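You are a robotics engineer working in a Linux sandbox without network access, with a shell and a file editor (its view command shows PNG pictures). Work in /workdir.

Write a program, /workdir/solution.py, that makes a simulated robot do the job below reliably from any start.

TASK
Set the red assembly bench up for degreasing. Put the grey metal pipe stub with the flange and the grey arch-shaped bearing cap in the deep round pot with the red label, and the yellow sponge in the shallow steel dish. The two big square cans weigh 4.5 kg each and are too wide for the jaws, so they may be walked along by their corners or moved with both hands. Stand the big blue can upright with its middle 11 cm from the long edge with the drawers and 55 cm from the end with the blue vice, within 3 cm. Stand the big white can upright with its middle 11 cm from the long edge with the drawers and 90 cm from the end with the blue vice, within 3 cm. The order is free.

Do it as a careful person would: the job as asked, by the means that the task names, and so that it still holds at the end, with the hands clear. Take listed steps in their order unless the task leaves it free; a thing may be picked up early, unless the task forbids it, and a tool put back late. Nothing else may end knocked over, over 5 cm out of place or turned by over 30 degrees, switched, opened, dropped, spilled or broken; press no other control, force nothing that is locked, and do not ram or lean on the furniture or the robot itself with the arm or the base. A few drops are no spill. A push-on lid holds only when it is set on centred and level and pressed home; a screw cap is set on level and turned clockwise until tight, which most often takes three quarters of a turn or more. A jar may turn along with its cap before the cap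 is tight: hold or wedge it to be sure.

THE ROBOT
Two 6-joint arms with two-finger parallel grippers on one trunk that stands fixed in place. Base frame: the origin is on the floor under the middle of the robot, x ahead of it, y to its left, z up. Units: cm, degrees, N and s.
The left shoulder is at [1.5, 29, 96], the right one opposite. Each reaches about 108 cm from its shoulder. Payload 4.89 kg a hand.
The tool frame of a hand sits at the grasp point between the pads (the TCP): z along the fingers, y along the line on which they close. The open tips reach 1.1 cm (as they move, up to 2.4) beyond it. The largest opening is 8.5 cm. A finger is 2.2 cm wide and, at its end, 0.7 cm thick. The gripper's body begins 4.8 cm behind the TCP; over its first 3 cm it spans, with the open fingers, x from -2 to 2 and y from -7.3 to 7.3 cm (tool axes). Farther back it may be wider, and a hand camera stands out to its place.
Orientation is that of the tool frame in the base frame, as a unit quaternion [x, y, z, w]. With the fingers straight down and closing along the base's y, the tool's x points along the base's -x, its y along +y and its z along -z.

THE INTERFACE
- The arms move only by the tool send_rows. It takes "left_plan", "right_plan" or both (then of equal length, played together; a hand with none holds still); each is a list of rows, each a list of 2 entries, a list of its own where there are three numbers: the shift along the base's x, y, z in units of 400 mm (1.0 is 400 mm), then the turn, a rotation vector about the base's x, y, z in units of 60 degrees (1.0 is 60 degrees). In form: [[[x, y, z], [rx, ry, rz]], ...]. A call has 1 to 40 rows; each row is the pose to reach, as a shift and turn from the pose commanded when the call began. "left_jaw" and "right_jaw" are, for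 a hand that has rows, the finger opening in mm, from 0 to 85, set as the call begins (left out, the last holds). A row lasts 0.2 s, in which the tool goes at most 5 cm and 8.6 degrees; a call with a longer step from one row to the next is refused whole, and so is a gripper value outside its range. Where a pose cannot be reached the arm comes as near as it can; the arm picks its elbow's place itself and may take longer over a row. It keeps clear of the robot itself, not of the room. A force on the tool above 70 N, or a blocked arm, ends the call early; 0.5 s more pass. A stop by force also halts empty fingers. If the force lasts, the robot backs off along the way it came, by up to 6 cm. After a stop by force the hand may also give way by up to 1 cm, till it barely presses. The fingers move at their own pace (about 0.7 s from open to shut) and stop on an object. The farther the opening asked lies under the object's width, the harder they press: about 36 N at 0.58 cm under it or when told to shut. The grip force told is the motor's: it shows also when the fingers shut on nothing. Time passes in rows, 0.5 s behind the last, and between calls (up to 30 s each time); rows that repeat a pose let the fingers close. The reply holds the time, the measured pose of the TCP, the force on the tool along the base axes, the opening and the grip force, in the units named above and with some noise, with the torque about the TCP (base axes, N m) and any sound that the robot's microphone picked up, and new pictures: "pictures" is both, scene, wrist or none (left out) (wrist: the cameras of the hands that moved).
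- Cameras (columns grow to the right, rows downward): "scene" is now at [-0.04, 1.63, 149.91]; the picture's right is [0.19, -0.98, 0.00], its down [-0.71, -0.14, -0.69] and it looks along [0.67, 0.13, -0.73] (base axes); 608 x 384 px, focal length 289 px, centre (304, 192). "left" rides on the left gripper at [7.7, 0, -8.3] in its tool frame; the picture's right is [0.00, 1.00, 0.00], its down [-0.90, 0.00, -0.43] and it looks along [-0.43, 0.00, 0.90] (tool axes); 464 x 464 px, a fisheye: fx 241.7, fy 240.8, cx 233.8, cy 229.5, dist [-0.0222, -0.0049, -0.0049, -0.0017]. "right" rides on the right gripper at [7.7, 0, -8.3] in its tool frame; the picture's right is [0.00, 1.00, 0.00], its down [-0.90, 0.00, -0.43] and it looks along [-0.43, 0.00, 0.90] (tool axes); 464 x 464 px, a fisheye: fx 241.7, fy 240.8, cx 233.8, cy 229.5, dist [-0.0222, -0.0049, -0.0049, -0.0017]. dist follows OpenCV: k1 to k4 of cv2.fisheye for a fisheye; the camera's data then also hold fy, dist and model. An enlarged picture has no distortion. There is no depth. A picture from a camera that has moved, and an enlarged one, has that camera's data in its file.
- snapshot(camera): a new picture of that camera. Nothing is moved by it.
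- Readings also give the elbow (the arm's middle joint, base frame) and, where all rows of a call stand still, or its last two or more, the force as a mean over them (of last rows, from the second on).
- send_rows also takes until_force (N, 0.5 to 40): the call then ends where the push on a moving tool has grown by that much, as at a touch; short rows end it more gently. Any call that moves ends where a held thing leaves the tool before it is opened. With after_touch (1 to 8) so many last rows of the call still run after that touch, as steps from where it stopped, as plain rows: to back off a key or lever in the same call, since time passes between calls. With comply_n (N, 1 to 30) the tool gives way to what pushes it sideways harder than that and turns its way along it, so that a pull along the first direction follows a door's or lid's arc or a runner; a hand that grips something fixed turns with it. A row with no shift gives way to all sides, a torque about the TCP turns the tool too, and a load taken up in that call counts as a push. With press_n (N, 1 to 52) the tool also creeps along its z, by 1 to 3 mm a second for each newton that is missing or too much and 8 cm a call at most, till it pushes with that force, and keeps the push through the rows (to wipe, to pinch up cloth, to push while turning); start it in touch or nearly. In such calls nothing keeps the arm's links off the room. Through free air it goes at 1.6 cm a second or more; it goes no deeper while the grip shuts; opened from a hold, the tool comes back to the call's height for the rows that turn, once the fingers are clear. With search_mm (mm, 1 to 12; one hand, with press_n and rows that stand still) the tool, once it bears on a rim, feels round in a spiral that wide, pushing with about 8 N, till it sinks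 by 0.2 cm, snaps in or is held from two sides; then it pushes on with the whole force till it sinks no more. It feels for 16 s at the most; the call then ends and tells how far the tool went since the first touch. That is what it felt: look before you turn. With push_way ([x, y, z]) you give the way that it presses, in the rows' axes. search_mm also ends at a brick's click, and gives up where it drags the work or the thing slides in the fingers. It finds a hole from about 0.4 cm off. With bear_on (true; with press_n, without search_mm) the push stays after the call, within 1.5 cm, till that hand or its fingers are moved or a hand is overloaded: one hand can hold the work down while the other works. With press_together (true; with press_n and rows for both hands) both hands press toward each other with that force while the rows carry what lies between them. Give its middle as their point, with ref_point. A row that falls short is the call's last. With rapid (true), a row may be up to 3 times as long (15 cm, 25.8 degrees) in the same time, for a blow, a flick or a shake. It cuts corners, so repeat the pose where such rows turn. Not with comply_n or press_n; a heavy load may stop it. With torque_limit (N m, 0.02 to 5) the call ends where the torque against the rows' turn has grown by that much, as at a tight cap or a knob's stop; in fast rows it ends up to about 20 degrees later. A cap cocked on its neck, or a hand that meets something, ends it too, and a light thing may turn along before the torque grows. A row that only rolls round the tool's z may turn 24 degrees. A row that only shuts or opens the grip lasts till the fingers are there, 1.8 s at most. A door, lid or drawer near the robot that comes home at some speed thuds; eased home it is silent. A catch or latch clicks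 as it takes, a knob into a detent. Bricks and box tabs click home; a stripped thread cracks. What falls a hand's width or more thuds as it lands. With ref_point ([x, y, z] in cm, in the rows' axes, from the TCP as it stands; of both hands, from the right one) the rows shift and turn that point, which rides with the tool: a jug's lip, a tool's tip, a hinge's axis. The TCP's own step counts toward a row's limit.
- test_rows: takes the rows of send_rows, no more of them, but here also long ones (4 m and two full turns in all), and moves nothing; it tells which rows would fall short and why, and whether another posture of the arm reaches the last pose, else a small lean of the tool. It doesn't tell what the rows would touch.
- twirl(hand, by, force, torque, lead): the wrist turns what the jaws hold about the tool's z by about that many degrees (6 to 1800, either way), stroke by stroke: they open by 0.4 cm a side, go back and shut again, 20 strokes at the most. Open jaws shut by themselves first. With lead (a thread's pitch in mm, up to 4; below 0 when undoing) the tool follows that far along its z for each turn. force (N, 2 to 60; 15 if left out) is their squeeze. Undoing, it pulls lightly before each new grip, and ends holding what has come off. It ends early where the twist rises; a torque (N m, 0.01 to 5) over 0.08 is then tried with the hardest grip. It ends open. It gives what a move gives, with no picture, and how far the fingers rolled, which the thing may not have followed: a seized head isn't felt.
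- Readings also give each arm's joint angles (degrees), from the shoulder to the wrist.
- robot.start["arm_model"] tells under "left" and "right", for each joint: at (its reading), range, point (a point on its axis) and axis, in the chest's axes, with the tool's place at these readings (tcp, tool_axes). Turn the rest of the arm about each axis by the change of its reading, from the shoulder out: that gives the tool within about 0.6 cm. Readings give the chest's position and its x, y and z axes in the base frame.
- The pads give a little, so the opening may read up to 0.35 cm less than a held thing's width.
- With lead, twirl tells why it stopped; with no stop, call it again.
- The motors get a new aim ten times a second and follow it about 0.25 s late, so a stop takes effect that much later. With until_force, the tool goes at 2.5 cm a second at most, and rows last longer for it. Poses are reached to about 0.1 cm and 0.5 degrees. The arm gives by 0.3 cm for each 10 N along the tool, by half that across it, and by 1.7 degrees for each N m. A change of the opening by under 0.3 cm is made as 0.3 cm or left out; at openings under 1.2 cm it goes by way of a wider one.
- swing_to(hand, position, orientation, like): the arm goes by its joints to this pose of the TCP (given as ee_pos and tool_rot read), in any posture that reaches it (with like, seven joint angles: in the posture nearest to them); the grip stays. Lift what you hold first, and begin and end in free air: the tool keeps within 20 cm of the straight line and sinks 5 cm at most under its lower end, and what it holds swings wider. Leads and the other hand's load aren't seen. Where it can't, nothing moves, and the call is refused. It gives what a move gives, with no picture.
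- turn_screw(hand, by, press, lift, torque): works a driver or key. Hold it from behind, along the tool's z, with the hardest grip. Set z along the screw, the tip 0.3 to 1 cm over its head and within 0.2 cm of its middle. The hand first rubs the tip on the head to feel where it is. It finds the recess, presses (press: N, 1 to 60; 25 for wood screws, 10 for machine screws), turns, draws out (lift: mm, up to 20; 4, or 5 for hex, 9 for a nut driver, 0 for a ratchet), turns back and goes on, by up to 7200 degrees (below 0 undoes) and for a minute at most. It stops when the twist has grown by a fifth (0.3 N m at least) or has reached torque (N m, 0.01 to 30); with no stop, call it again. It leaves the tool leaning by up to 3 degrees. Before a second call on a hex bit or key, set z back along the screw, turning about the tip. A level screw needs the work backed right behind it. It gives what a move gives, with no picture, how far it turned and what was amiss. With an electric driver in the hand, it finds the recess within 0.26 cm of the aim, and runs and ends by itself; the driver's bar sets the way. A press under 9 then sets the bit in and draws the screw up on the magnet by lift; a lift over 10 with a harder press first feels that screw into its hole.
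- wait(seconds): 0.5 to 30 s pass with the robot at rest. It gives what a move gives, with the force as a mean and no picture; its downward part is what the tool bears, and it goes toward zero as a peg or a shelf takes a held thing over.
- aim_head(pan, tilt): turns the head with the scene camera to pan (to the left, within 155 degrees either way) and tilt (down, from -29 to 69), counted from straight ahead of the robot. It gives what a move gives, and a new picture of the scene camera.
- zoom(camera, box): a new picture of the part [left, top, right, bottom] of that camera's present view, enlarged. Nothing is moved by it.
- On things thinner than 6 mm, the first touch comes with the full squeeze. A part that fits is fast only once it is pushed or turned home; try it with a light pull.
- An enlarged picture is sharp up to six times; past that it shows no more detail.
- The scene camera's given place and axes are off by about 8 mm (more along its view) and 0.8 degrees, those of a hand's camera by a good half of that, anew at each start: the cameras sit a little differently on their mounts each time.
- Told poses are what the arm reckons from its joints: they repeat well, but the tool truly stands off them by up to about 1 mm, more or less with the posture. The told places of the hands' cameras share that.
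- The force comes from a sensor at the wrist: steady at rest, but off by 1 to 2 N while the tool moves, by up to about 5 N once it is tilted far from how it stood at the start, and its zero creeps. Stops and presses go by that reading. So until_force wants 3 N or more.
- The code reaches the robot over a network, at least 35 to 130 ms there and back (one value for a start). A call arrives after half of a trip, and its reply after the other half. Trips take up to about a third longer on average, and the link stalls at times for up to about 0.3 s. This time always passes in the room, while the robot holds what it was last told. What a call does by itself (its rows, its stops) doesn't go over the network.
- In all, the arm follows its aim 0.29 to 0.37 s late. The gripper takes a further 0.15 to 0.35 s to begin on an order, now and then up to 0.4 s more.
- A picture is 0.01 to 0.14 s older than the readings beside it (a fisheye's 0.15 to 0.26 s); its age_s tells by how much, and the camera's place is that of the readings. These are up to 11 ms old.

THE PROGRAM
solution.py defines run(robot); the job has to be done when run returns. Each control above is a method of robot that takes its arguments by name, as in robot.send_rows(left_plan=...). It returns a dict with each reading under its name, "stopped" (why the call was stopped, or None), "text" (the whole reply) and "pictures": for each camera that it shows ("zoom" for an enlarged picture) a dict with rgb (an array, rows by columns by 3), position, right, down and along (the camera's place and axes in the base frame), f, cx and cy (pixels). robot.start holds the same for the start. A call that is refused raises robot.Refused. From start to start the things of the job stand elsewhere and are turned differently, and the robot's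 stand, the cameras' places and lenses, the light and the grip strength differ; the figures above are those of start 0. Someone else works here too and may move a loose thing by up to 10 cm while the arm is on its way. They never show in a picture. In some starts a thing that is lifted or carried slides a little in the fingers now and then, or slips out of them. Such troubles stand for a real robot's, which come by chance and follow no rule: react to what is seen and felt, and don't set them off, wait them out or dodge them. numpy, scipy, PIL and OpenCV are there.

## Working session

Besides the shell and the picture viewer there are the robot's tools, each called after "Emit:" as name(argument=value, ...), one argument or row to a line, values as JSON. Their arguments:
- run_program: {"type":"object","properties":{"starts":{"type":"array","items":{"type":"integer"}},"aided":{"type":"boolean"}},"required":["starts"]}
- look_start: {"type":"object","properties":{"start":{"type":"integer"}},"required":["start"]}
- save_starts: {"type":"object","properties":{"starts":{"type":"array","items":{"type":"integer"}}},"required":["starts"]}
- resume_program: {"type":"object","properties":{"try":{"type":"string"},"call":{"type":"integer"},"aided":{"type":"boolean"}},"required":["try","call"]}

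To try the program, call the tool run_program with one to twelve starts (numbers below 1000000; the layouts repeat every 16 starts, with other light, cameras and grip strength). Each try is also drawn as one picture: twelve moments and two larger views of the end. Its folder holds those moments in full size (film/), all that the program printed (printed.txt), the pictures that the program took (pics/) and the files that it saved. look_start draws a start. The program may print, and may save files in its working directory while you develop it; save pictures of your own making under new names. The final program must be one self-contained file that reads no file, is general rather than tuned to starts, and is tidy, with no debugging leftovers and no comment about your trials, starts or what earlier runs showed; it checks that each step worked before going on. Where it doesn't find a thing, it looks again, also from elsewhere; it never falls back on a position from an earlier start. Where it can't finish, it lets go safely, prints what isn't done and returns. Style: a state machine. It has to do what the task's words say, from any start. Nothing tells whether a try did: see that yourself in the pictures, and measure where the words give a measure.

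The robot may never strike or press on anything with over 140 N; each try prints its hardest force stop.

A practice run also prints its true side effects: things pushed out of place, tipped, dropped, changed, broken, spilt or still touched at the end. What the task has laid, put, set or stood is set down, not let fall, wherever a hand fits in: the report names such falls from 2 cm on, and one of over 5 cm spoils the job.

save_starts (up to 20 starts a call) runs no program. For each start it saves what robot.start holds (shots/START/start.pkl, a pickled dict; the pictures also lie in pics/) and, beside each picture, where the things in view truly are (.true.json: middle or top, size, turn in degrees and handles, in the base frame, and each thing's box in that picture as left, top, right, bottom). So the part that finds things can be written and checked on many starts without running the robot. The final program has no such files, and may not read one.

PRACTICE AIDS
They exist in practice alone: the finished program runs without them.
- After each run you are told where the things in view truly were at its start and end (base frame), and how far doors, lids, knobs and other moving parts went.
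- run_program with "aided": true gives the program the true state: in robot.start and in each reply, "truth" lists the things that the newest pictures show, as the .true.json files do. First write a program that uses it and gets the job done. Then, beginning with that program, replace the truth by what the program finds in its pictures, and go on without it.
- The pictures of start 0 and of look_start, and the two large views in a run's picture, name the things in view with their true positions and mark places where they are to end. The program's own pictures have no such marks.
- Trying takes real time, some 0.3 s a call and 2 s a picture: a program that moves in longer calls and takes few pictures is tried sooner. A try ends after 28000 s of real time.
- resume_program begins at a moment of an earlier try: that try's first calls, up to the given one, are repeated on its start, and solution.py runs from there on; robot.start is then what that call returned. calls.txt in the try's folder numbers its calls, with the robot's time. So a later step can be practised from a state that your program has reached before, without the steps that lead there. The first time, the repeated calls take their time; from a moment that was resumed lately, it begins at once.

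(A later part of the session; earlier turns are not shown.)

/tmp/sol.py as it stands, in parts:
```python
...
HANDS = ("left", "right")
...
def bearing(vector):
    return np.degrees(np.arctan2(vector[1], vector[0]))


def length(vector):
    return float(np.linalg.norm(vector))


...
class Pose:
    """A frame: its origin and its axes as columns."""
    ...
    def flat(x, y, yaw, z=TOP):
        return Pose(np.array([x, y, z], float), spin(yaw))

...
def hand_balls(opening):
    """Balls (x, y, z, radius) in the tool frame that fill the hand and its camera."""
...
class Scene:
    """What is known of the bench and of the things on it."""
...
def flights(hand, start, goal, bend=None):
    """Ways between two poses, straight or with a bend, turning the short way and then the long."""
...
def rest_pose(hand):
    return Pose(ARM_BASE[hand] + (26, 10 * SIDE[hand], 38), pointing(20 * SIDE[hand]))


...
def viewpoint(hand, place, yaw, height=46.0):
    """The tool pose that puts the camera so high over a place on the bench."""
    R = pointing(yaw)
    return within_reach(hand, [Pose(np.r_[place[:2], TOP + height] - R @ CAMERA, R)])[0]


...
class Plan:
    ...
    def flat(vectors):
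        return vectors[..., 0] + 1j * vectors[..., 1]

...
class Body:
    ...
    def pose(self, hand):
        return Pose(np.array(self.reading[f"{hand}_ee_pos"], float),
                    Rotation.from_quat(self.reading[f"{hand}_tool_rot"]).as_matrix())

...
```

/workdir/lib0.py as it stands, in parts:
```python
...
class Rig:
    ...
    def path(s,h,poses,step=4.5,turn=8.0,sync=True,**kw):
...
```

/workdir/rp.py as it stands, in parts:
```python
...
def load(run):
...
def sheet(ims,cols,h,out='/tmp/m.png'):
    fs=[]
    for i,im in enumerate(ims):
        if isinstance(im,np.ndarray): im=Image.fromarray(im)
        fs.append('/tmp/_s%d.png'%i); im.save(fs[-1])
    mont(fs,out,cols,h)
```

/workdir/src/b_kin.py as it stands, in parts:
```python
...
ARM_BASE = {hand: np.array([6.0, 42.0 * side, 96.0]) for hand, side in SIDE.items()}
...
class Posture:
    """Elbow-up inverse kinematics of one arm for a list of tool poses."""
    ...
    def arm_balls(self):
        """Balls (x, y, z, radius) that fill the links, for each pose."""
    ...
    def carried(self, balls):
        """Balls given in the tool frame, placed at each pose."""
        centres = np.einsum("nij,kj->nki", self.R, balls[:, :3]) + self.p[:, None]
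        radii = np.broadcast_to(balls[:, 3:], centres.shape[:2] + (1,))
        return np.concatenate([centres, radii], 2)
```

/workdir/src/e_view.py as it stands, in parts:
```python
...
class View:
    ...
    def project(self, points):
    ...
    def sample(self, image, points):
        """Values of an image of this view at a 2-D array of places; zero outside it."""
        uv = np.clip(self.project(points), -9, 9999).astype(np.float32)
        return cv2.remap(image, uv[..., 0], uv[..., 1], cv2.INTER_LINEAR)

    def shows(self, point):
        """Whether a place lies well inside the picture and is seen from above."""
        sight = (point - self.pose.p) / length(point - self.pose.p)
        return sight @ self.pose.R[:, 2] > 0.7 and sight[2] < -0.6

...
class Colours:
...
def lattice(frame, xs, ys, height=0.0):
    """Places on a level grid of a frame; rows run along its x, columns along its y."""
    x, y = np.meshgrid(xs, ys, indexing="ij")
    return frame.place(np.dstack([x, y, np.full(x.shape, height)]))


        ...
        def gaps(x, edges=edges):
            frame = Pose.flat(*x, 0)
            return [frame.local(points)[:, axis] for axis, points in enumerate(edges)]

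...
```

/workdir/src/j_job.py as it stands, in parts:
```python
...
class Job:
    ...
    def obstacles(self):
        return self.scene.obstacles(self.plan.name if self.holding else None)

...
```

Emit:
run_program(
  starts=[112,113,116,117,124,125,126,127],
)

```text
start 112: the program crashed; ended at 507 s after 222 calls; force stops 0; side effects: none; picture: runs/019_start112/film.png
truly, at the start (base frame, cm): greasy water outlet middle [60.8, -14.2, 91.0], turned 91.0 degrees; waste oil pot middle [71.0, 49.0, 96.5], turned -169.0 degrees; greasy main cap middle [51.4, 22.4, 89.1], turned -18.0 degrees; sponge middle [79.3, -25.6, 89.6]; nut dish middle [65.8, -33.3, 89.2], turned 102.0 degrees; wash fluid can middle [68.4, 30.5, 99.7], turned -180.0 degrees; assembly bench top top [82.0, -25.0, 88.0], turned -90.0 degrees; rinse aid can middle [70.9, 1.5, 99.7], turned -180.0 degrees
truly, at the end (base frame, cm): greasy water outlet middle [74.1, -9.7, 90.5], turned 163.0 degrees; waste oil pot middle [71.0, 49.0, 96.5], turned -169.0 degrees; greasy main cap middle [70.2, 49.8, 89.5], turned 20.0 degrees; sponge middle [65.6, -33.1, 89.9]; nut dish middle [65.7, -33.2, 89.2], turned 103.0 degrees; wash fluid can middle [58.7, 20.4, 99.7], turned -163.0 degrees; assembly bench top top [82.0, -25.0, 88.0], turned -90.0 degrees; rinse aid can middle [58.6, -15.2, 99.7], turned -107.0 degrees; packer lever middle [95.4, -53.1, 122.4], turned to -0.0 degrees (shut 0.0, open 80.0); bearing packer cone middle [97.0, -49.0, 106.6], slid to -0.0 (shut 0.0, open 6.2); heater start key middle [86.4, -29.5, 93.6], slid to -0.0 (shut 0.0, open 0.4); torque zero key middle [62.5, -52.0, 94.9], slid to -0.0 (shut 0.0, open 0.4); dry bearing middle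 [79.0, -38.5, 88.7], turned -90.0 degrees; heater setting dial middle [85.8, -20.0, 93.8], turned to 0.0 degrees (shut 0.0, open 120.0); dry bearing middle [79.0, -45.5, 88.7], turned -90.0 degrees; blue vice screw middle [43.7, 63.5, 96.1], turned to 864.0 degrees (shut 0.0, open 5760.0)
truly, parts that move: vacuum tester clamp slides from 0 (shut) to 71 (open) mm: 0 at the start, 0 to 0 on the way, 0 at the end; blanking clamp lever turns from 0 (shut) to 90 (open) degrees: 0 at the start, 0 to 0 on the way, 0 at the end; sprung blanking pad slides from 0 (shut) to 9 (open) mm: -0 at the start, -0 to -0 on the way, -0 at the end; vacuum pump switch turns from 0 (shut) to 90 (open) degrees: 0 at the start, 0 to 0 on the way, 0 at the end; blue vice jaw slides from 0 (shut) to 80 (open) mm: 12 at the start, 12 to 12 on the way, 12 at the end; blue vice screw turns from 0 (shut) to 5760 (open) degrees: 864 at the start, 864 to 864 on the way, 864 at the end; torque zero key slides from 0 (shut) to 4 (open) mm: -0 at the start, -0 to -0 on the way, -0 at the end; packer lever turns from 0 (shut) to 80 (open) degrees: -0 at the start, -0 to -0 on the way, -0 at the end
lift: stopped in row 5 (left hand): the held thing left the tool; the commanded pose is now the measured one
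carry: stopped in row 5 (left hand): the held thing left the tool; the commanded pose is now the measured one
Traceback (most recent call last):
  File "solution.py", line 1584, in run
    _REC=_Rec(robot); Job(_REC).run()
                      ~~~~~~~~~~~~~^^
  File "solution.py", line 1153, in run
    state = state()
  File "solution.py", line 1574, in g
    try: r=f(self)
           ~^^^^^^
  File "solution.py", line 1523, in finish
    self.ascend()
    ~~~~~~~~~~~^^
  File "solution.py", line 1211, in ascend
    hand, height = self.plan.hand, self.body.pose(self.plan.hand).p[2]
                   ^^^^^^^^^^^^^^
AttributeError: 'NoneType' object has no attribute 'hand'

start 113: the program crashed; ended at 347 s after 144 calls; force stops 0; side effects: none; picture: runs/019_start113/film.png
truly, at the start (base frame, cm): greasy water outlet middle [56.0, -3.6, 91.0], turned -13.0 degrees; waste oil pot middle [78.1, 49.4, 96.5], turned 69.0 degrees; greasy main cap middle [55.2, 14.2, 89.1], turned 74.0 degrees; sponge middle [85.7, -34.1, 89.6]; nut dish middle [59.8, -36.7, 89.2], turned -174.0 degrees; wash fluid can middle [78.2, 22.4, 99.7], turned -180.0 degrees; assembly bench top top [87.0, -25.0, 88.0], turned -90.0 degrees; rinse aid can middle [75.9, -11.1, 99.7], turned -180.0 degrees
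truly, at the end (base frame, cm): greasy water outlet middle [78.0, 50.5, 93.6], turned -75.0 degrees; waste oil pot middle [78.1, 49.4, 96.5], turned 69.0 degrees; sponge middle [59.7, -36.6, 89.9]; nut dish middle [59.8, -36.7, 89.2], turned -174.0 degrees; wash fluid can middle [63.6, 20.7, 99.7], turned 178.0 degrees; assembly bench top top [87.0, -25.0, 88.0], turned -90.0 degrees; rinse aid can middle [62.9, -15.0, 99.7], turned -169.0 degrees; torque zero key middle [67.5, -52.0, 94.9], slid to -0.0 (shut 0.0, open 0.4); packer lever middle [100.4, -53.2, 122.4], turned to -0.0 degrees (shut 0.0, open 80.0); dry bearing middle [84.0, -45.7, 88.7], turned -90.0 degrees; heater start key middle [91.3, -29.5, 93.6], slid to -0.0 (shut 0.0, open 0.4); bearing packer cone middle [102.0, -49.0, 106.6], slid to -0.0 (shut 0.0, open 6.2); dry bearing middle [84.0, -52.7, 88.7], turned -90.0 degrees; heater setting dial middle [90.8, -20.0, 93.8], turned to 0.0 degrees (shut 0.0, open 120.0); blue vice screw middle [48.8, 63.5, 96.1], turned to 864.0 degrees (shut 0.0, open 5760.0)
truly, parts that move: vacuum tester clamp slides from 0 (shut) to 71 (open) mm: 0 at the start, 0 to 0 on the way, 0 at the end; blanking clamp lever turns from 0 (shut) to 90 (open) degrees: 0 at the start, 0 to 0 on the way, 0 at the end; sprung blanking pad slides from 0 (shut) to 9 (open) mm: -0 at the start, -0 to -0 on the way, -0 at the end; vacuum pump switch turns from 0 (shut) to 90 (open) degrees: 0 at the start, 0 to 0 on the way, 0 at the end; blue vice jaw slides from 0 (shut) to 80 (open) mm: 12 at the start, 12 to 12 on the way, 12 at the end; blue vice screw turns from 0 (shut) to 5760 (open) degrees: 864 at the start, 864 to 864 on the way, 864 at the end; heater start key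 slides from 0 (shut) to 4 (open) mm: -0 at the start, -0 to -0 on the way, -0 at the end; bearing packer cone slides from 0 (shut) to 62 (open) mm: -0 at the start, -0 to -0 on the way, -0 at the end
Traceback (most recent call last):
  File "solution.py", line 1584, in run
    _REC=_Rec(robot); Job(_REC).run()
                      ~~~~~~~~~~~~~^^
  File "solution.py", line 1153, in run
    state = state()
  File "solution.py", line 1574, in g
    try: r=f(self)
           ~^^^^^^
  File "solution.py", line 1523, in finish
    self.ascend()
    ~~~~~~~~~~~^^
  File "solution.py", line 1211, in ascend
    hand, height = self.plan.hand, self.body.pose(self.plan.hand).p[2]
                   ^^^^^^^^^^^^^^
AttributeError: 'NoneType' object has no attribute 'hand'

start 116: the program ran to its end; ended at 309 s after 133 calls; force stops 0; side effects: none; picture: runs/019_start116/film.png
truly, at the start (base frame, cm): greasy water outlet middle [31.8, -59.7, 91.0], turned -111.0 degrees; waste oil pot middle [83.4, -30.1, 96.5], turned 167.0 degrees; greasy main cap middle [49.0, -31.6, 89.1], turned -127.0 degrees; sponge middle [30.1, -90.0, 89.6]; nut dish middle [13.1, -76.0, 89.2], turned 97.0 degrees; wash fluid can middle [54.3, -49.1, 99.7], turned 135.0 degrees; assembly bench top top [36.8, -86.3, 88.0], turned -135.0 degrees; rinse aid can middle [43.8, -72.4, 99.7], turned 135.0 degrees; blue vice screw middle [72.3, 3.3, 96.1], turned to 864.0 degrees (shut 0.0, open 5760.0)
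truly, at the end (base frame, cm): greasy water outlet middle [83.5, -29.3, 93.6], turned 57.0 degrees; waste oil pot middle [83.4, -30.1, 96.5], turned 167.0 degrees; greasy main cap middle [81.9, -29.6, 89.5], turned 74.0 degrees; sponge middle [13.0, -75.7, 89.9]; nut dish middle [13.1, -76.0, 89.2], turned 97.0 degrees; wash fluid can middle [51.1, -38.0, 99.7], turned 134.0 degrees; rinse aid can middle [27.2, -62.4, 99.7], turned 141.0 degrees; heater start key middle [36.6, -92.5, 93.6], slid to -0.0 (shut 0.0, open 0.4); torque zero key middle [3.9, -91.6, 94.9], slid to -0.0 (shut 0.0, open 0.4)
truly, parts that move: blue vice screw turns from 0 (shut) to 5760 (open) degrees: 864 at the start, 864 to 864 on the way, 864 at the end; blue vice jaw slides from 0 (shut) to 80 (open) mm: 12 at the start, 12 to 12 on the way, 12 at the end; vacuum tester clamp slides from 0 (shut) to 71 (open) mm: 0 at the start, 0 to 0 on the way, 0 at the end; sprung blanking pad slides from 0 (shut) to 9 (open) mm: -0 at the start, -0 to -0 on the way, -0 at the end; vacuum pump switch turns from 0 (shut) to 90 (open) degrees: 0 at the start, 0 to 0 on the way, 0 at the end; torque zero key slides from 0 (shut) to 4 (open) mm: -0 at the start, -0 to -0 on the way, -0 at the end; packer lever turns from 0 (shut) to 80 (open) degrees: -0 at the start, -0 to -0 on the way, -0 at the end; heater start key slides from 0 (shut) to 4 (open) mm: -0 at the start, -0 to -0 on the way, -0 at the end
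inspect: there is no clear way for the arm
inspect: there is no clear way for the arm
inspect: there is no clear way for the arm
inspect: there is no clear way for the arm
inspect: there is no clear way for the arm
inspect: there is no clear way for the arm
inspect: there is no clear way for the arm
inspect: there is no clear way for the arm
inspect: there is no clear way for the arm
inspect: there is no clear way for the arm
inspect: there is no clear way for the arm
inspect: there is no clear way for the arm
inspect: there is no clear way for the arm
inspect: there is no clear way for the arm
inspect: there is no clear way for the arm
inspect: there is no clear way for the arm
inspect: there is no clear way for the arm
inspect: there is no clear way for the arm
inspect: there is no clear way for the arm
inspect: there is no clear way for the arm
inspect: there is no clear way for the arm
inspect: there is no clear way for the arm
inspect: there is no clear way for the arm
inspect: there is no clear way for the arm
inspect: there is no clear way for the arm
inspect: there is no clear way for the arm
inspect: there is no clear way for the arm
inspect: there is no clear way for the arm
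inspect: there is no clear way for the arm
inspect: there is no clear way for the arm
finish: there is no clear way for the arm

start 117: the program crashed; ended at 506 s after 227 calls; force stops 0; side effects: none; picture: runs/019_start117/film.png
truly, at the start (base frame, cm): greasy water outlet middle [62.5, 20.1, 91.0], turned 64.0 degrees; waste oil pot middle [82.4, 36.9, 96.5], turned -79.0 degrees; greasy main cap middle [64.8, 48.5, 89.1], turned -36.0 degrees; sponge middle [71.8, -37.6, 89.6]; nut dish middle [58.6, -39.9, 89.2], turned 77.0 degrees; wash fluid can middle [75.5, -1.4, 99.7], turned -180.0 degrees; rinse aid can middle [76.6, -21.3, 99.7], turned -180.0 degrees
truly, at the end (base frame, cm): greasy water outlet middle [82.6, 36.3, 93.6], turned 121.0 degrees; waste oil pot middle [82.4, 36.9, 96.5], turned -79.0 degrees; sponge middle [58.8, -40.0, 89.9]; nut dish middle [58.6, -39.9, 89.2], turned 77.0 degrees; wash fluid can middle [62.8, 13.6, 99.7], turned -13.0 degrees; assembly bench top top [87.0, -30.0, 88.0], turned -90.0 degrees; rinse aid can middle [63.6, -20.0, 99.7], turned 166.0 degrees; torque zero key middle [67.5, -57.0, 94.9], slid to -0.0 (shut 0.0, open 0.4); packer lever middle [100.4, -58.2, 122.4], turned to -0.0 degrees (shut 0.0, open 80.0); dry bearing middle [81.8, -48.0, 88.7], turned -90.0 degrees; dry bearing middle [81.8, -55.0, 88.7], turned -90.0 degrees; heater start key middle [91.3, -34.5, 93.6], slid to -0.0 (shut 0.0, open 0.4); bearing packer cone middle [102.0, -54.0, 106.6], slid to -0.0 (shut 0.0, open 6.2); blue vice screw middle [48.8, 58.5, 96.1], turned to 864.0 degrees (shut 0.0, open 5760.0); heater setting dial middle [90.8, -25.0, 93.8], turned to 0.0 degrees (shut 0.0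, open 120.0)
truly, parts that move: vacuum tester clamp slides from 0 (shut) to 71 (open) mm: 0 at the start, 0 to 0 on the way, 0 at the end; blanking clamp lever turns from 0 (shut) to 90 (open) degrees: 0 at the start, 0 to 0 on the way, 0 at the end; sprung blanking pad slides from 0 (shut) to 9 (open) mm: -0 at the start, -0 to -0 on the way, -0 at the end; vacuum pump switch turns from 0 (shut) to 90 (open) degrees: 0 at the start, 0 to 0 on the way, 0 at the end; blue vice jaw slides from 0 (shut) to 80 (open) mm: 12 at the start, 12 to 12 on the way, 12 at the end; blue vice screw turns from 0 (shut) to 5760 (open) degrees: 864 at the start, 864 to 864 on the way, 864 at the end; torque zero key slides from 0 (shut) to 4 (open) mm: -0 at the start, -0 to -0 on the way, -0 at the end; packer lever turns from 0 (shut) to 80 (open) degrees: -0 at the start, -0 to -0 on the way, -0 at the end
walk: stopped in row 14 (left hand): the held thing left the tool; the commanded pose is now the measured one
Traceback (most recent call last):
  File "solution.py", line 1584, in run
    _REC=_Rec(robot); Job(_REC).run()
                      ~~~~~~~~~~~~~^^
  File "solution.py", line 1153, in run
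    state = state()
  File "solution.py", line 1574, in g
    try: r=f(self)
           ~^^^^^^
  File "solution.py", line 1523, in finish
    self.ascend()
    ~~~~~~~~~~~^^
  File "solution.py", line 1211, in ascend
    hand, height = self.plan.hand, self.body.pose(self.plan.hand).p[2]
                   ^^^^^^^^^^^^^^
AttributeError: 'NoneType' object has no attribute 'hand'

start 124: the program crashed; ended at 292 s after 122 calls; force stops 0; side effects: none; picture: runs/019_start124/film.png
truly, at the start (base frame, cm): greasy water outlet middle [41.6, 9.9, 91.0], turned 96.0 degrees; waste oil pot middle [58.2, 45.5, 96.5], turned 169.0 degrees; greasy main cap middle [32.1, 49.8, 89.1], turned -105.0 degrees; sponge middle [58.8, -28.0, 89.6]; nut dish middle [35.2, -34.6, 89.2], turned 166.0 degrees; wash fluid can middle [56.3, 22.3, 99.7], turned -180.0 degrees; assembly bench top top [62.0, -25.0, 88.0], turned -90.0 degrees; rinse aid can middle [46.6, -11.0, 99.7], turned -180.0 degrees; blanking clamp lever middle [77.5, -2.1, 128.2], turned to 0.0 degrees (shut 0.0, open 90.0); vacuum tester clamp middle [77.0, 2.0, 119.6], slid to 0.0 (shut 0.0, open 7.1)
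truly, at the end (base frame, cm): waste oil pot middle [58.2, 45.5, 96.5], turned 169.0 degrees; sponge middle [35.1, -34.6, 89.9]; nut dish middle [35.2, -34.6, 89.2], turned 166.0 degrees; wash fluid can middle [38.4, 21.1, 99.7], turned 179.0 degrees; assembly bench top top [62.0, -25.0, 88.0], turned -90.0 degrees; rinse aid can middle [38.0, -15.1, 99.7], turned -177.0 degrees; torque zero key middle [42.5, -52.0, 94.9], slid to -0.0 (shut 0.0, open 0.4); packer lever middle [75.4, -53.2, 122.4], turned to -0.0 degrees (shut 0.0, open 80.0); dry bearing middle [59.0, -39.3, 88.7], turned -90.0 degrees; heater start key middle [66.4, -29.5, 93.6], slid to -0.0 (shut 0.0, open 0.4); dry bearing middle [59.0, -46.3, 88.7], turned -90.0 degrees; bearing packer cone middle [77.0, -49.0, 106.6], slid to -0.0 (shut 0.0, open 6.2); blue vice jaw middle [32.4, 65.0, 95.9], slid to 1.2 (shut 0.0, open 8.0); blue vice screw middle [23.7, 63.5, 96.1], turned to 864.0 degrees (shut 0.0, open 5760.0); heater setting dial middle [65.8, -20.0, 93.8], turned to 0.0 degrees (shut 0.0, open 120.0)
truly, parts that move: blanking clamp lever turns from 0 (shut) to 90 (open) degrees: 0 at the start, 0 to 0 on the way, 0 at the end; vacuum tester clamp slides from 0 (shut) to 71 (open) mm: 0 at the start, 0 to 0 on the way, 0 at the end; torque zero key slides from 0 (shut) to 4 (open) mm: -0 at the start, -0 to -0 on the way, -0 at the end; sprung blanking pad slides from 0 (shut) to 9 (open) mm: -0 at the start, -0 to -0 on the way, -0 at the end; vacuum pump switch turns from 0 (shut) to 90 (open) degrees: 0 at the start, 0 to 0 on the way, 0 at the end; packer lever turns from 0 (shut) to 80 (open) degrees: -0 at the start, -0 to -0 on the way, -0 at the end; blue vice jaw slides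 from 0 (shut) to 80 (open) mm: 12 at the start, 12 to 12 on the way, 12 at the end; blue vice screw turns from 0 (shut) to 5760 (open) degrees: 864 at the start, 864 to 864 on the way, 864 at the end
Traceback (most recent call last):
  File "solution.py", line 1584, in run
    _REC=_Rec(robot); Job(_REC).run()
                      ~~~~~~~~~~~~~^^
  File "solution.py", line 1153, in run
    state = state()
  File "solution.py", line 1574, in g
    try: r=f(self)
           ~^^^^^^
  File "solution.py", line 1523, in finish
    self.ascend()
    ~~~~~~~~~~~^^
  File "solution.py", line 1211, in ascend
    hand, height = self.plan.hand, self.body.pose(self.plan.hand).p[2]
                   ^^^^^^^^^^^^^^
AttributeError: 'NoneType' object has no attribute 'hand'

start 125: the program crashed; ended at 399 s after 156 calls; force stops 0; side effects: none; picture: runs/019_start125/film.png
truly, at the start (base frame, cm): greasy water outlet middle [70.9, -0.2, 91.0], turned 81.0 degrees; waste oil pot middle [77.4, 44.4, 96.5], turned -170.0 degrees; greasy main cap middle [55.4, 34.4, 89.1], turned 36.0 degrees; sponge middle [73.3, -35.4, 89.6]; nut dish middle [54.2, -45.5, 89.2], turned 37.0 degrees; wash fluid can middle [70.2, 21.1, 99.7], turned -180.0 degrees; assembly bench top top [82.0, -35.0, 88.0], turned -90.0 degrees; rinse aid can middle [66.9, -16.2, 99.7], turned -180.0 degrees
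truly, at the end (base frame, cm): greasy water outlet middle [77.1, 45.4, 93.6], turned 16.0 degrees; waste oil pot middle [77.4, 44.4, 96.5], turned -170.0 degrees; sponge middle [54.2, -45.3, 89.9]; nut dish middle [54.2, -45.5, 89.2], turned 37.0 degrees; wash fluid can middle [58.2, 10.5, 99.7], turned -163.0 degrees; assembly bench top top [82.0, -35.0, 88.0], turned -90.0 degrees; rinse aid can middle [57.8, -24.8, 99.7], turned -163.0 degrees; torque zero key middle [62.5, -62.0, 94.9], slid to -0.0 (shut 0.0, open 0.4); packer lever middle [95.4, -63.2, 122.4], turned to -0.0 degrees (shut 0.0, open 80.0); dry bearing middle [79.0, -47.7, 88.7], turned -90.0 degrees; dry bearing middle [79.0, -54.7, 88.7], turned -90.0 degrees; blue vice screw middle [43.8, 53.5, 96.1], turned to 864.0 degrees (shut 0.0, open 5760.0); heater start key middle [86.3, -39.5, 93.6], slid to -0.0 (shut 0.0, open 0.4); bearing packer cone middle [97.0, -59.0, 106.6], slid to -0.0 (shut 0.0, open 6.2); heater setting dial middle [85.8, -30.0, 93.8], turned to 0.0 degrees (shut 0.0, open 120.0); blue vice jaw middle [52.4, 55.0, 95.9], slid to 1.2 (shut 0.0, open 8.0)
truly, parts that move: vacuum tester clamp slides from 0 (shut) to 71 (open) mm: 0 at the start, 0 to 0 on the way, 0 at the end; blanking clamp lever turns from 0 (shut) to 90 (open) degrees: 0 at the start, 0 to 0 on the way, 0 at the end; sprung blanking pad slides from 0 (shut) to 9 (open) mm: -0 at the start, -0 to -0 on the way, -0 at the end; vacuum pump switch turns from 0 (shut) to 90 (open) degrees: 0 at the start, 0 to 0 on the way, 0 at the end; blue vice jaw slides from 0 (shut) to 80 (open) mm: 12 at the start, 12 to 12 on the way, 12 at the end; blue vice screw turns from 0 (shut) to 5760 (open) degrees: 864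 at the start, 864 to 864 on the way, 864 at the end; torque zero key slides from 0 (shut) to 4 (open) mm: -0 at the start, -0 to -0 on the way, -0 at the end; packer lever turns from 0 (shut) to 80 (open) degrees: -0 at the start, -0 to -0 on the way, -0 at the end
grasp: the fingers met something above the bearing cap
Traceback (most recent call last):
  File "solution.py", line 1584, in run
    _REC=_Rec(robot); Job(_REC).run()
                      ~~~~~~~~~~~~~^^
  File "solution.py", line 1153, in run
    state = state()
  File "solution.py", line 1574, in g
    try: r=f(self)
           ~^^^^^^
  File "solution.py", line 1523, in finish
    self.ascend()
    ~~~~~~~~~~~^^
  File "solution.py", line 1211, in ascend
    hand, height = self.plan.hand, self.body.pose(self.plan.hand).p[2]
                   ^^^^^^^^^^^^^^
AttributeError: 'NoneType' object has no attribute 'hand'

start 126: the program crashed; ended at 5 s after 8 calls; force stops 0; side effects: none; picture: runs/019_start126/film.png
truly, at the start (base frame, cm): greasy water outlet middle [53.2, -72.0, 91.0], turned -178.0 degrees; waste oil pot middle [75.1, -8.2, 96.5], turned 28.0 degrees; greasy main cap middle [64.6, -25.8, 89.1], turned -159.0 degrees; sponge middle [77.6, -76.7, 89.6]; nut dish middle [60.4, -86.2, 89.2], turned -148.0 degrees; wash fluid can middle [61.8, -39.3, 99.7], turned -180.0 degrees; rinse aid can middle [77.0, -61.6, 99.7], turned -180.0 degrees; blue vice screw middle [43.7, 13.5, 96.1], turned to 864.0 degrees (shut 0.0, open 5760.0); blue vice jaw middle [52.4, 15.0, 95.9], slid to 1.2 (shut 0.0, open 8.0)
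truly, at the end (base frame, cm): greasy water outlet middle [53.2, -72.0, 91.0], turned -178.0 degrees; waste oil pot middle [75.1, -8.2, 96.5], turned 28.0 degrees; greasy main cap middle [64.6, -25.8, 89.1], turned -159.0 degrees; sponge middle [77.6, -76.7, 89.6]; nut dish middle [60.4, -86.2, 89.2], turned -148.0 degrees; wash fluid can middle [61.8, -39.3, 99.7], turned -180.0 degrees; assembly bench top top [82.0, -75.0, 88.0], turned -90.0 degrees; rinse aid can middle [77.0, -61.6, 99.7], turned -180.0 degrees; blue vice jaw middle [52.4, 15.0, 95.9], slid to 1.2 (shut 0.0, open 8.0); blue vice screw middle [43.7, 13.5, 96.1], turned to 864.0 degrees (shut 0.0, open 5760.0); head spark plug middle [92.0, 4.0, 104.9], turned -90.0 degrees; head spark plug middle [92.0, -9.0, 104.9], turned -90.0 degrees; cam cap nut middle [101.5, 7.0, 105.5], turned -90.0 degrees
truly, parts that move: blue vice screw turns from 0 (shut) to 5760 (open) degrees: 864 at the start, 864 to 864 on the way, 864 at the end; blue vice jaw slides from 0 (shut) to 80 (open) mm: 12 at the start, 12 to 12 on the way, 12 at the end
survey: there is no clear way for the arm
survey: there is no clear way for the arm
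survey: there is no clear way for the arm
survey: there is no clear way for the arm
survey: there is no clear way for the arm
survey: there is no clear way for the arm
Traceback (most recent call last):
  File "solution.py", line 1584, in run
    _REC=_Rec(robot); Job(_REC).run()
                      ~~~~~~~~~~~~~^^
  File "solution.py", line 1153, in run
    state = state()
  File "solution.py", line 1574, in g
    try: r=f(self)
           ~^^^^^^
  File "solution.py", line 1523, in finish
    self.ascend()
    ~~~~~~~~~~~^^
  File "solution.py", line 1211, in ascend
    hand, height = self.plan.hand, self.body.pose(self.plan.hand).p[2]
                   ^^^^^^^^^^^^^^
AttributeError: 'NoneType' object has no attribute 'hand'

start 127: the program crashed; ended at 382 s after 145 calls; force stops 0; side effects: none; picture: runs/019_start127/film.png
truly, at the start (base frame, cm): greasy water outlet middle [59.7, 11.5, 91.0], turned -86.0 degrees; waste oil pot middle [87.5, 55.4, 96.5], turned -175.0 degrees; greasy main cap middle [65.6, 64.9, 89.1], turned 160.0 degrees; sponge middle [89.6, -12.5, 89.6]; nut dish middle [62.9, -20.3, 89.2], turned -158.0 degrees; wash fluid can middle [65.2, 27.8, 99.7], turned -180.0 degrees; assembly bench top top [92.0, -5.0, 88.0], turned -90.0 degrees; rinse aid can middle [79.4, 13.0, 99.7], turned -180.0 degrees
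truly, at the end (base frame, cm): waste oil pot middle [87.5, 55.4, 96.5], turned -175.0 degrees; sponge middle [63.0, -20.2, 89.9]; nut dish middle [62.9, -20.3, 89.2], turned -158.0 degrees; wash fluid can middle [68.3, 40.0, 99.7], turned 160.0 degrees; assembly bench top top [92.0, -5.0, 88.0], turned -90.0 degrees; rinse aid can middle [68.0, 5.0, 99.7], turned -170.0 degrees; torque zero key middle [72.5, -32.0, 94.9], slid to -0.0 (shut 0.0, open 0.4); packer lever middle [105.4, -33.1, 122.4], turned to -0.0 degrees (shut 0.0, open 80.0); dry bearing middle [89.0, -25.7, 88.7], turned -90.0 degrees; dry bearing middle [89.0, -32.7, 88.7], turned -90.0 degrees; bearing packer cone middle [107.0, -29.0, 106.6], slid to -0.0 (shut 0.0, open 6.2); heater start key middle [96.4, -9.5, 93.6], slid to -0.0 (shut 0.0, open 0.4); torque wrench middle [69.0, -57.4, 96.2], turned to -0.0 degrees (shut 0.0, open 17.0)
truly, parts that move: vacuum tester clamp slides from 0 (shut) to 71 (open) mm: 0 at the start, 0 to 0 on the way, 0 at the end; blanking clamp lever turns from 0 (shut) to 90 (open) degrees: 0 at the start, 0 to 0 on the way, 0 at the end; sprung blanking pad slides from 0 (shut) to 9 (open) mm: -0 at the start, -0 to -0 on the way, -0 at the end; vacuum pump switch turns from 0 (shut) to 90 (open) degrees: 0 at the start, 0 to 0 on the way, 0 at the end; blue vice jaw slides from 0 (shut) to 80 (open) mm: 12 at the start, 12 to 12 on the way, 12 at the end; blue vice screw turns from 0 (shut) to 5760 (open) degrees: 864 at the start, 864 to 864 on the way, 864 at the end; packer lever turns from 0 (shut) to 80 (open) degrees: -0 at the start, -0 to -0 on the way, -0 at the end; heater setting dial turns from 0 (shut) to 120 (open) degrees: 0 at the start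, 0 to 0 on the way, 0 at the end
Traceback (most recent call last):
  File "solution.py", line 1584, in run
    _REC=_Rec(robot); Job(_REC).run()
                      ~~~~~~~~~~~~~^^
  File "solution.py", line 1153, in run
    state = state()
  File "solution.py", line 1574, in g
    try: r=f(self)
           ~^^^^^^
  File "solution.py", line 1523, in finish
    self.ascend()
    ~~~~~~~~~~~^^
  File "solution.py", line 1211, in ascend
    hand, height = self.plan.hand, self.body.pose(self.plan.hand).p[2]
                   ^^^^^^^^^^^^^^
AttributeError: 'NoneType' object has no attribute 'hand'
```

```bash
cd /workdir; head -30 runs/019_start126/trace.txt | cut -c1-170; echo ....; grep -n -m1 -B8 -A6 'no clear way' runs/019_start116/trace.txt | cut -c1-170; echo ...; grep -n -E 'STATE|!!|locate pipe|metal' runs/019_start112/trace.txt | sed -n 14,50p | cut -c1-120
```

```text
STATE find_bench 
    bench [48.  22.5 88. ] 0.00 None
STATE survey 
  #1 t2 r n5  [31.99, -52.0, 134.01] F [-0.3, 0.2, -0.3] T [-0.02, -0.05, 0.01] w 8.52 0.1 
  #2 t5 l n10  [62.27, 8.93, 125.71] F [0.1, -0.7, 0.0] T [0.08, 0.0, 0.0] w 8.52 0.1 
  #3 snapshot {'camera': 'left'}
  !! Setback('there is no clear way for the arm')
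STATE recover 
STATE survey 
  #4 snapshot {'camera': 'left'}
  !! Setback('there is no clear way for the arm')
STATE recover 
STATE survey 
  #5 snapshot {'camera': 'left'}
  !! Setback('there is no clear way for the arm')
STATE recover 
STATE survey 
  #6 snapshot {'camera': 'left'}
  !! Setback('there is no clear way for the arm')
STATE recover 
STATE survey 
  #7 snapshot {'camera': 'left'}
  !! Setback('there is no clear way for the arm')
STATE recover 
STATE survey 
  #8 snapshot {'camera': 'left'}
  !! Setback('there is no clear way for the arm')
STATE recover 
STATE survey 
    bench [48.  22.5 88. ] 0.00 None
....
175-  #99 t259 r n19  [24.96, -66.99, 112.72] F [-6.2, -6.1, -15.4] T [0.1, 0.11, -0.44] w 3.89 31.9 
176-  #100 t264 r n19  [24.7, -60.07, 112.74] F [1.7, 9.4, -12.7] T [-0.12, 0.13, 0.44] w 3.84 32.4 
177-  #101 t265 r n5  [23.64, -59.51, 112.71] F [12.5, -6.5, 3.5] T [-0.54, 0.14, -0.11] w 3.84 32.0 
178-STATE release white can
179-  #102 t268 r n3 {'right_jaw': 75.0} [23.61, -59.49, 112.72] F [0.3, 0.1, -0.2] T [0.01, 0.03, -0.01] w 7.53 0.1 
180-  #103 t269 r n1  [23.4, -59.18, 112.83] F [-0.3, 0.2, -0.4] T [-0.01, -0.06, 0.0] w 7.53 0.0 
181-  #104 t270 r n2  [23.62, -59.53, 116.2] F [0.2, 0.7, -0.7] T [-0.1, 0.02, -0.01] w 7.53 0.0 
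182-STATE inspect white can
183:  !! Setback('there is no clear way for the arm')
184-STATE recover white can
185-  #105 t272 r n3 {'right_jaw': 81.30000000000001} [23.62, -59.53, 116.2] F [0.2, 0.5, -0.7] T [-0.08, 0.02, -0.01] w 8.12 0.1 
186-STATE inspect white can
187-  !! Setback('there is no clear way for the arm')
188-STATE recover white can
189-  #106 t273 r n3 {'right_jaw': 85.0} [23.62, -59.53, 116.2] F [0.2, 0.7, -0.7] T [-0.1, 0.01, -0.01] w 8.51 0.1 
...
63:STATE choose bearing cap
65:STATE approach pipe stub
71:    locate pipe stub 1 0.88 [ 60.8  -14.27] 90 
72:STATE grasp pipe stub
75:    locate pipe stub 1 0.56 [ 60.78 -15.01] 82 
77:STATE lift pipe stub
79:  !! Setback('stopped in row 5 (left hand): the held thing left the tool; the commanded pose is now the measured one'
80:STATE recover pipe stub
83:STATE inspect pipe stub
91:    locate pipe stub 1 0.88 [ 61.04 -14.25] 90 
92:STATE choose pipe stub
94:STATE approach pipe stub
101:    locate pipe stub 1 0.88 [ 61.04 -14.37] 90 
102:STATE grasp pipe stub
105:    locate pipe stub 1 0.57 [ 60.92 -15.11] 82 
107:STATE lift pipe stub
109:STATE carry pipe stub
112:  !! Setback('stopped in row 5 (left hand): the held thing left the tool; the commanded pose is now the measured one
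113:STATE recover pipe stub
115:STATE inspect pipe stub
120:    locate pipe stub 1 0.51 [72.14 -9.42] 123 
125:    metal 34.2
126:STATE survey pipe stub
147:    locate pipe stub 6 0.41 [ 73.04 -10.03] 148 
167:    locate pipe stub 12 0.34 [ 78.03 -38.2 ] 144 
169:STATE choose pipe stub
171:STATE approach sponge
176:STATE grasp sponge
181:STATE lift sponge
183:STATE carry sponge
188:STATE set_down sponge
191:STATE release sponge
197:STATE inspect sponge
202:STATE choose sponge
204:STATE approach blue can
214:STATE grasp blue can
219:STATE walk blue can
```

```bash
cd /workdir; sed -n 102,125p runs/019_start112/trace.txt | cut -c1-150; cat > /tmp/a.py <<'E'
import sys; sys.path.insert(0,'/workdir')
from rp import *
B,V,T,out=load('019_start112')
ks=[k for k in V if 50<k<85]; print(ks)
P=np.array([74.1,-9.7,90.5]); ims=[]
for k in ks:
    v=V[k]
    if v.shows(P) or True:
        u=v.project(P)
        if 40<u[0]<424 and 40<u[1]<424:
            c=v.rgb[int(u[1])-40:int(u[1])+40,int(u[0])-40:int(u[0])+40]
            ims.append(cv2.resize((255*(c/255)**.7).astype(np.uint8),None,fx=4,fy=4,interpolation=cv2.INTER_CUBIC)); print(k,v.pose.p)
sheet(ims[:10],5,320)
E
python3 /tmp/a.py
```

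```text
STATE grasp pipe stub
  #54 t146 l n24 {'until_force': 8} [61.06, -14.58, 93.5] F [-1.0, 0.6, 0.1] T [-0.09, -0.14, -0.03] w 7.08 0.0 
  #55 snapshot {'camera': 'left'}
    locate pipe stub 1 0.57 [ 60.92 -15.11] 82 
  #56 t148 l n3 {'left_jaw': 0} [61.06, -14.58, 93.52] F [-0.8, 0.6, 0.0] T [-0.09, -0.21, -0.02] w 3.39 24.9 
STATE lift pipe stub
  #57 t152 l n14  [61.07, -14.56, 119.98] F [-0.4, -0.1, -4.5] T [0.03, -0.14, 0.02] w 3.39 25.2 
STATE carry pipe stub
  #58 t154 l n21  [67.59, -2.39, 120.37] F [-1.5, -0.1, -1.6] T [0.03, -0.28, 0.01] w 0.0 19.9 stopped in row 5 (left hand): the held thing left the t
     text: heard: thud
  !! Setback('stopped in row 5 (left hand): the held thing left the tool; the commanded pose is now the measured one')
STATE recover pipe stub
  #59 t156 l n3 {'left_jaw': 45.0} [67.59, -2.41, 120.36] F [-1.5, -0.3, -1.9] T [0.04, -0.29, 0.02] w 4.51 0.0 
STATE inspect pipe stub
  #60 t157 l n4  [71.46, -10.52, 123.7] F [-0.6, -0.5, -2.1] T [0.0, -0.19, 0.05] w 4.51 0.0 
  #61 snapshot {'camera': 'left'}
    locate sponge 1 0.83 [ 79.45 -25.79] 132 
    locate dish 1 0.79 [ 65.89 -33.48] 102 
    locate pipe stub 1 0.51 [72.14 -9.42] 123 
  #62 t162 l n16  [73.35, 41.5, 121.73] F [-0.3, -0.1, -0.8] T [0.01, -0.07, 0.0] w 4.51 0.1 
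  #63 snapshot {'camera': 'left'}
    locate blue can 1 0.62 [68.42 30.35] -2 
    locate pot 1 0.75 [71.05 48.85] -0 
    metal 34.2
[53, 55, 61, 63, 66, 69, 71, 73, 76, 78, 81, 83]
53 [ 60.01  -7.68 125.65]
55 [ 61.41  -9.28 103.91]
61 [ 67.05  -1.56 129.74]
63 [ 71.58  48.7  130.72]
66 [ 54.95   1.26 134.65]
69 [ 55.48  14.67 134.68]
71 [ 55.41  29.12 134.76]
76 [ 54.45  -0.48 132.91]
78 [ 54.17 -27.4  133.8 ]
81 [ 69.29  16.05 132.67]
```

View /tmp/m.png

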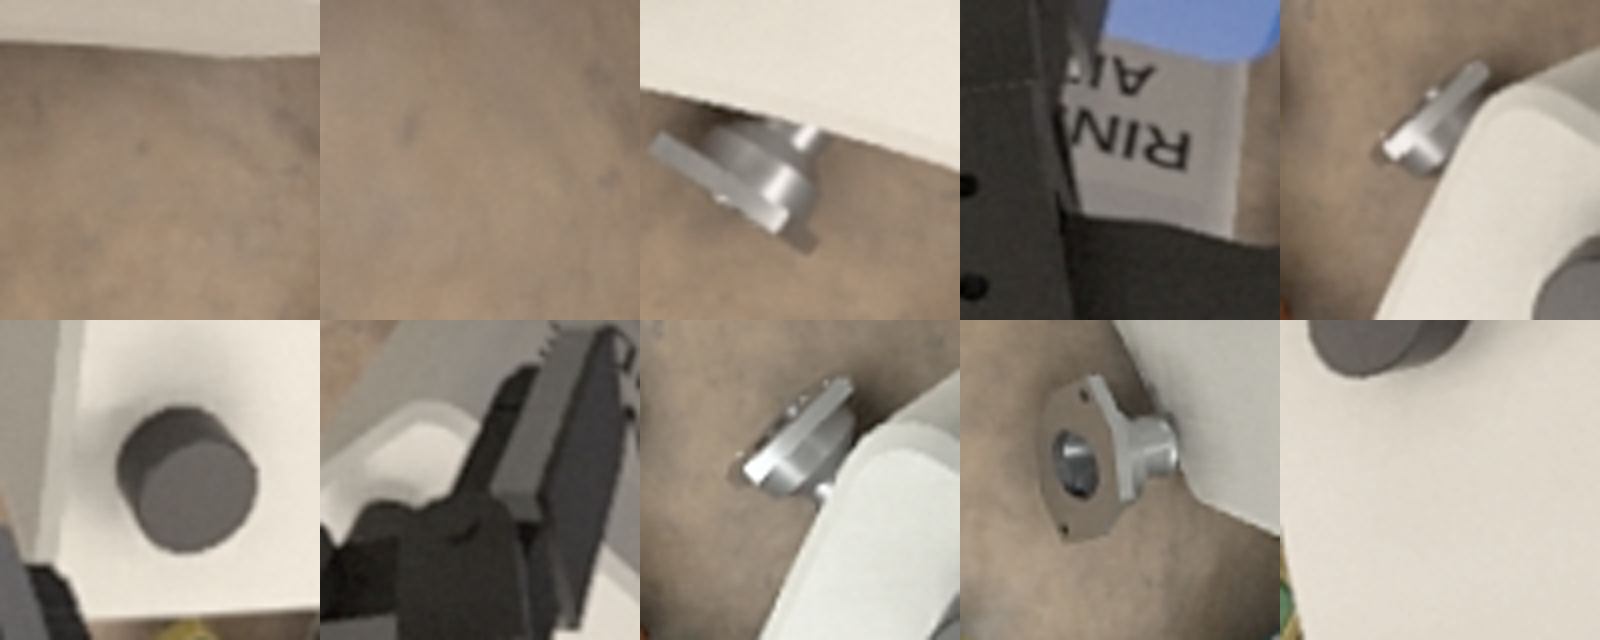

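```bash
cd /workdir; cat p1.py | head -30; cat tab.py; cat > /tmp/a.py <<'E'
import sys; sys.path.insert(0,'/workdir')
from rp import *
def rd(run,n):
    f=open(glob.glob('/workdir/runs/%s*'%run)[0]+'/replies.pkl','rb'); last=None
    for i in range(n+1):
        _,_,r=pickle.load(f)
        if 'left_ee_pos' in r: last=r
    return last
def pose(r,h): return Pose(np.array(r[h+'_ee_pos']),Rotation.from_quat(r[h+'_tool_rot']).as_matrix())
def why(h,a,b,S):
    print(h,'from',a.p,round(bearing(-a.R[:,0])),'to',b.p,round(bearing(-b.R[:,0])))
    balls=hand_balls(8.5)
    for w in flights(h,a,b):
        P=Posture(h,w); print('  fits',P.fits.all(),'roll',P.roll[[0,-1]],'slack',P.slack.min(),'gap tool %.1f arm %.1f'%(gaps(P.carried(balls),S.obstacles()).min(),gaps(P.arm_balls(),S.obstacles()).min()), np.flatnonzero(~P.fits))
r=rd('019_start126',3); S=Scene(Pose.flat(48,22.5,0))
for u,v,yaw in ((8,46,-35),):
    place=S.bench.place((u,-v,0)); place=ARM_BASE['left']+(place-ARM_BASE['left'])*min(1,75/length((place-ARM_BASE['left'])[:2]))
    why('left',pose(r,'left'),viewpoint('left',place,yaw),S)
why('left',pose(r,'left'),rest_pose('left'),S)
r=rd('019_start116',104); S=Scene(Pose.flat(*gt(4)))
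for h in HANDS: why(h,pose(r,h),rest_pose(h),S)
print(r['right_joint angles'])
E
python3 /tmp/a.py
```

```text
from dev import *
import time
def truescene(s):
    sc=Scene(Pose.flat(*gt(s) if s%16 not in(9,11) else ((52,60,0) if s==9 else (52,65,0)))) if 0 else Scene(Pose.flat(*gt(s))); T=truth(s)
    sc.things={n:tpose(T[TN[n]],n) for n in KINDS}
    return sc
def desc(P):
    z=P.R[:,2]; return 'yaw%4.0f tilt%3.0f'%(bearing(-P.R[:,0]),np.degrees(np.arccos(-z[2])))
def solve(sc,verbose=True):
    out=[]; ok=True
    for n in HOMES:
        for k in range(2):
            t=time.time(); p=plan_delivery(sc,n)
            if p is None: out.append(f'{n}: NO PLAN'); ok=False; break
            way=(way_to_handover if p.handover else way_home)(sc,p)
            g=sc.things[n]@p.grip.inverse(); balls=laden(n,p.grip,KINDS[n].hold.width+1)
            hb=hand_balls(KINDS[n].hold.opening); up=shaft(p.hand,g,balls); blocks=sc.obstacles(n)
            f1=plan_flight(p.hand,rest_pose(p.hand),shaft(p.hand,g,hb)[0],hb,blocks); f2=plan_flight(p.hand,up[0],way[0],balls,blocks,bend_round(sc,n,up[0].p,way[0].p))
            gp=clearance(p.hand,shaft(p.hand,g,hb),hb,blocks)
            sc.things[n]=way[-1]@p.grip
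            home=HOMES[n]; ins=INSIDES[home][0]
            gap=clearance(p.hand,way,balls,[Hollow(sc.things[home],ins.size,ins.rounding)])
            out.append('%s %s %s c%.1f g%.1f%s -> %s gap %.2f z%.1f off %.1f lean %s %s%s %.1fs'%(n[:6],p.hand[0],desc(g),p.cost,gp,' HANDOVER'*p.handover,desc(way[-1]),gap,sc.things[n].p[2]-TOP,length((sc.things[n].p-sc.things[home].p)[:2]),desc(way[0])[-3:],len(f1) if f1 else 'NOFLIGHT',f'/{len(f2)}' if f2 else ' NOFLIGHT',time.time()-t))
            ok&=bool(f1 and f2)
            if not p.handover: break
        else: ok=False
    todo=list(CAN_GOALS)
    for k in range(5):
        if not todo: break
        n=todo.pop(0); t=time.time(); p=plan_walk(sc,n)
import json,pickle,sys
import numpy as np
def truth(s):
    d={}
    for c in ('scene','left','right'):
        for t in json.load(open(f'shots/{s}/pics/000_{c}.true.json'))['things']:
            d.setdefault(t['name'],t)
    return d
if __name__=='__main__':
  for s in map(int,sys.argv[1:]):
    st=pickle.load(open(f'shots/{s}/start.pkl','rb'))
    print('---',s,st['left_ee_pos'],st['right_ee_pos'],st['head pan, tilt'],st['chest position'],st['pictures']['scene']['f'],st['pictures']['scene']['position'])
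    for n,t in sorted(truth(s).items()):
        print('   ',n,t.get('centre',t.get('top')),t.get('size'),t.get('yaw'),t.get('tilt'),t.get('corners',''))
left from [ 62.27   8.93 125.71] 35 to [ 57.82 -22.03 125.7 ] -34
  fits True roll [53.61  6.31] slack 2.389056404225812 gap tool 5.0 arm 5.0 []
  fits False roll [53.61  6.31] slack 2.389056404225812 gap tool 5.0 arm 5.0 [16 17 18]
left from [ 62.27   8.93 125.71] 35 to [ 32.  52. 134.] 20
  fits True roll [ 53.61 -29.56] slack 5.3986223280642065 gap tool 4.6 arm 0.8 []
  fits False roll [ 53.61 -29.56] slack 5.3986223280642065 gap tool 0.5 arm 0.7 [19 20 21 22]
left from [ 32.01  52.01 134.01] 20 to [ 32.  52. 134.] 20
  fits True roll [-29.47 -29.56] slack 17.811988826272163 gap tool 5.0 arm 5.0 []
  fits False roll [-29.47 -29.56] slack 17.811988826272163 gap tool 5.0 arm 5.0 [21 22 23]
right from [ 23.62 -59.53 116.2 ] -39 to [ 32. -52. 134.] -20
  fits False roll [47.03 29.56] slack 17.837526452928707 gap tool 5.0 arm 5.0 [0 1]
  fits False roll [47.03 29.56] slack 17.837526452928707 gap tool 5.0 arm 5.0 [ 0  1  2  3  4  5  6  7  8 28 29 30]
[-86.9, -47.5, 0.0, 116.7, 76.9, 82.3, -47.5]
```

```bash
cd /workdir; cat > /tmp/a.py <<'E'
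import sys; sys.path.insert(0,'/workdir')
from rp import *
B,V,T,out=load('019_start112')
ims=[]
def ortho(v,P,z,S=8):
    ax=np.arange(-S,S,.04); im=v.sample(v.rgb,lattice(P,ax,ax,z)); im=(255*(im/255)**.7).astype(np.uint8)
    for k in range(-S,S+1,2):
        i=int((k+S)/.04)%len(ax); im[i,::4]=(255,0,0); im[::4,i]=(255,0,0)
    return im
P=Pose.flat(60.8,-14.2,91)
ims=[ortho(V[53],P,0.8),cv2.resize(V[55].rgb[130:400,100:370],(400,400))]
P=Pose.flat(74.1,-9.7,163)
ims+=[ortho(V[61],P,2.6),ortho(V[76],P,2.6)]
print(V[61].pose.p,V[76].pose.p)
sheet(ims,4,400)
E
python3 /tmp/a.py; grep -h -A12 '"greasy water outlet"' shots/0/pics/000_*.true.json | tr -d ' \n' | cut -c1-300
```

```text
[ 67.05  -1.56 129.74] [ 54.45  -0.48 132.91]
{"time_s":0.0,"things":[{"name":"greasywateroutlet","centre":[60.8,-14.2,91.0],"size":[9.6,6.8,6.0],"yaw":91.0,"tilt":0,"foot_top_z":[88.0,94.0],"box":[103,247,134,276]},{"name":"wasteoilpot","centre":[71.0,49.0,96.5],"size":[18.0,17.5,17.0],"yaw":-169.0,"tilt":0,"foot_top_z":[88.0,105.0],"box":[308
```

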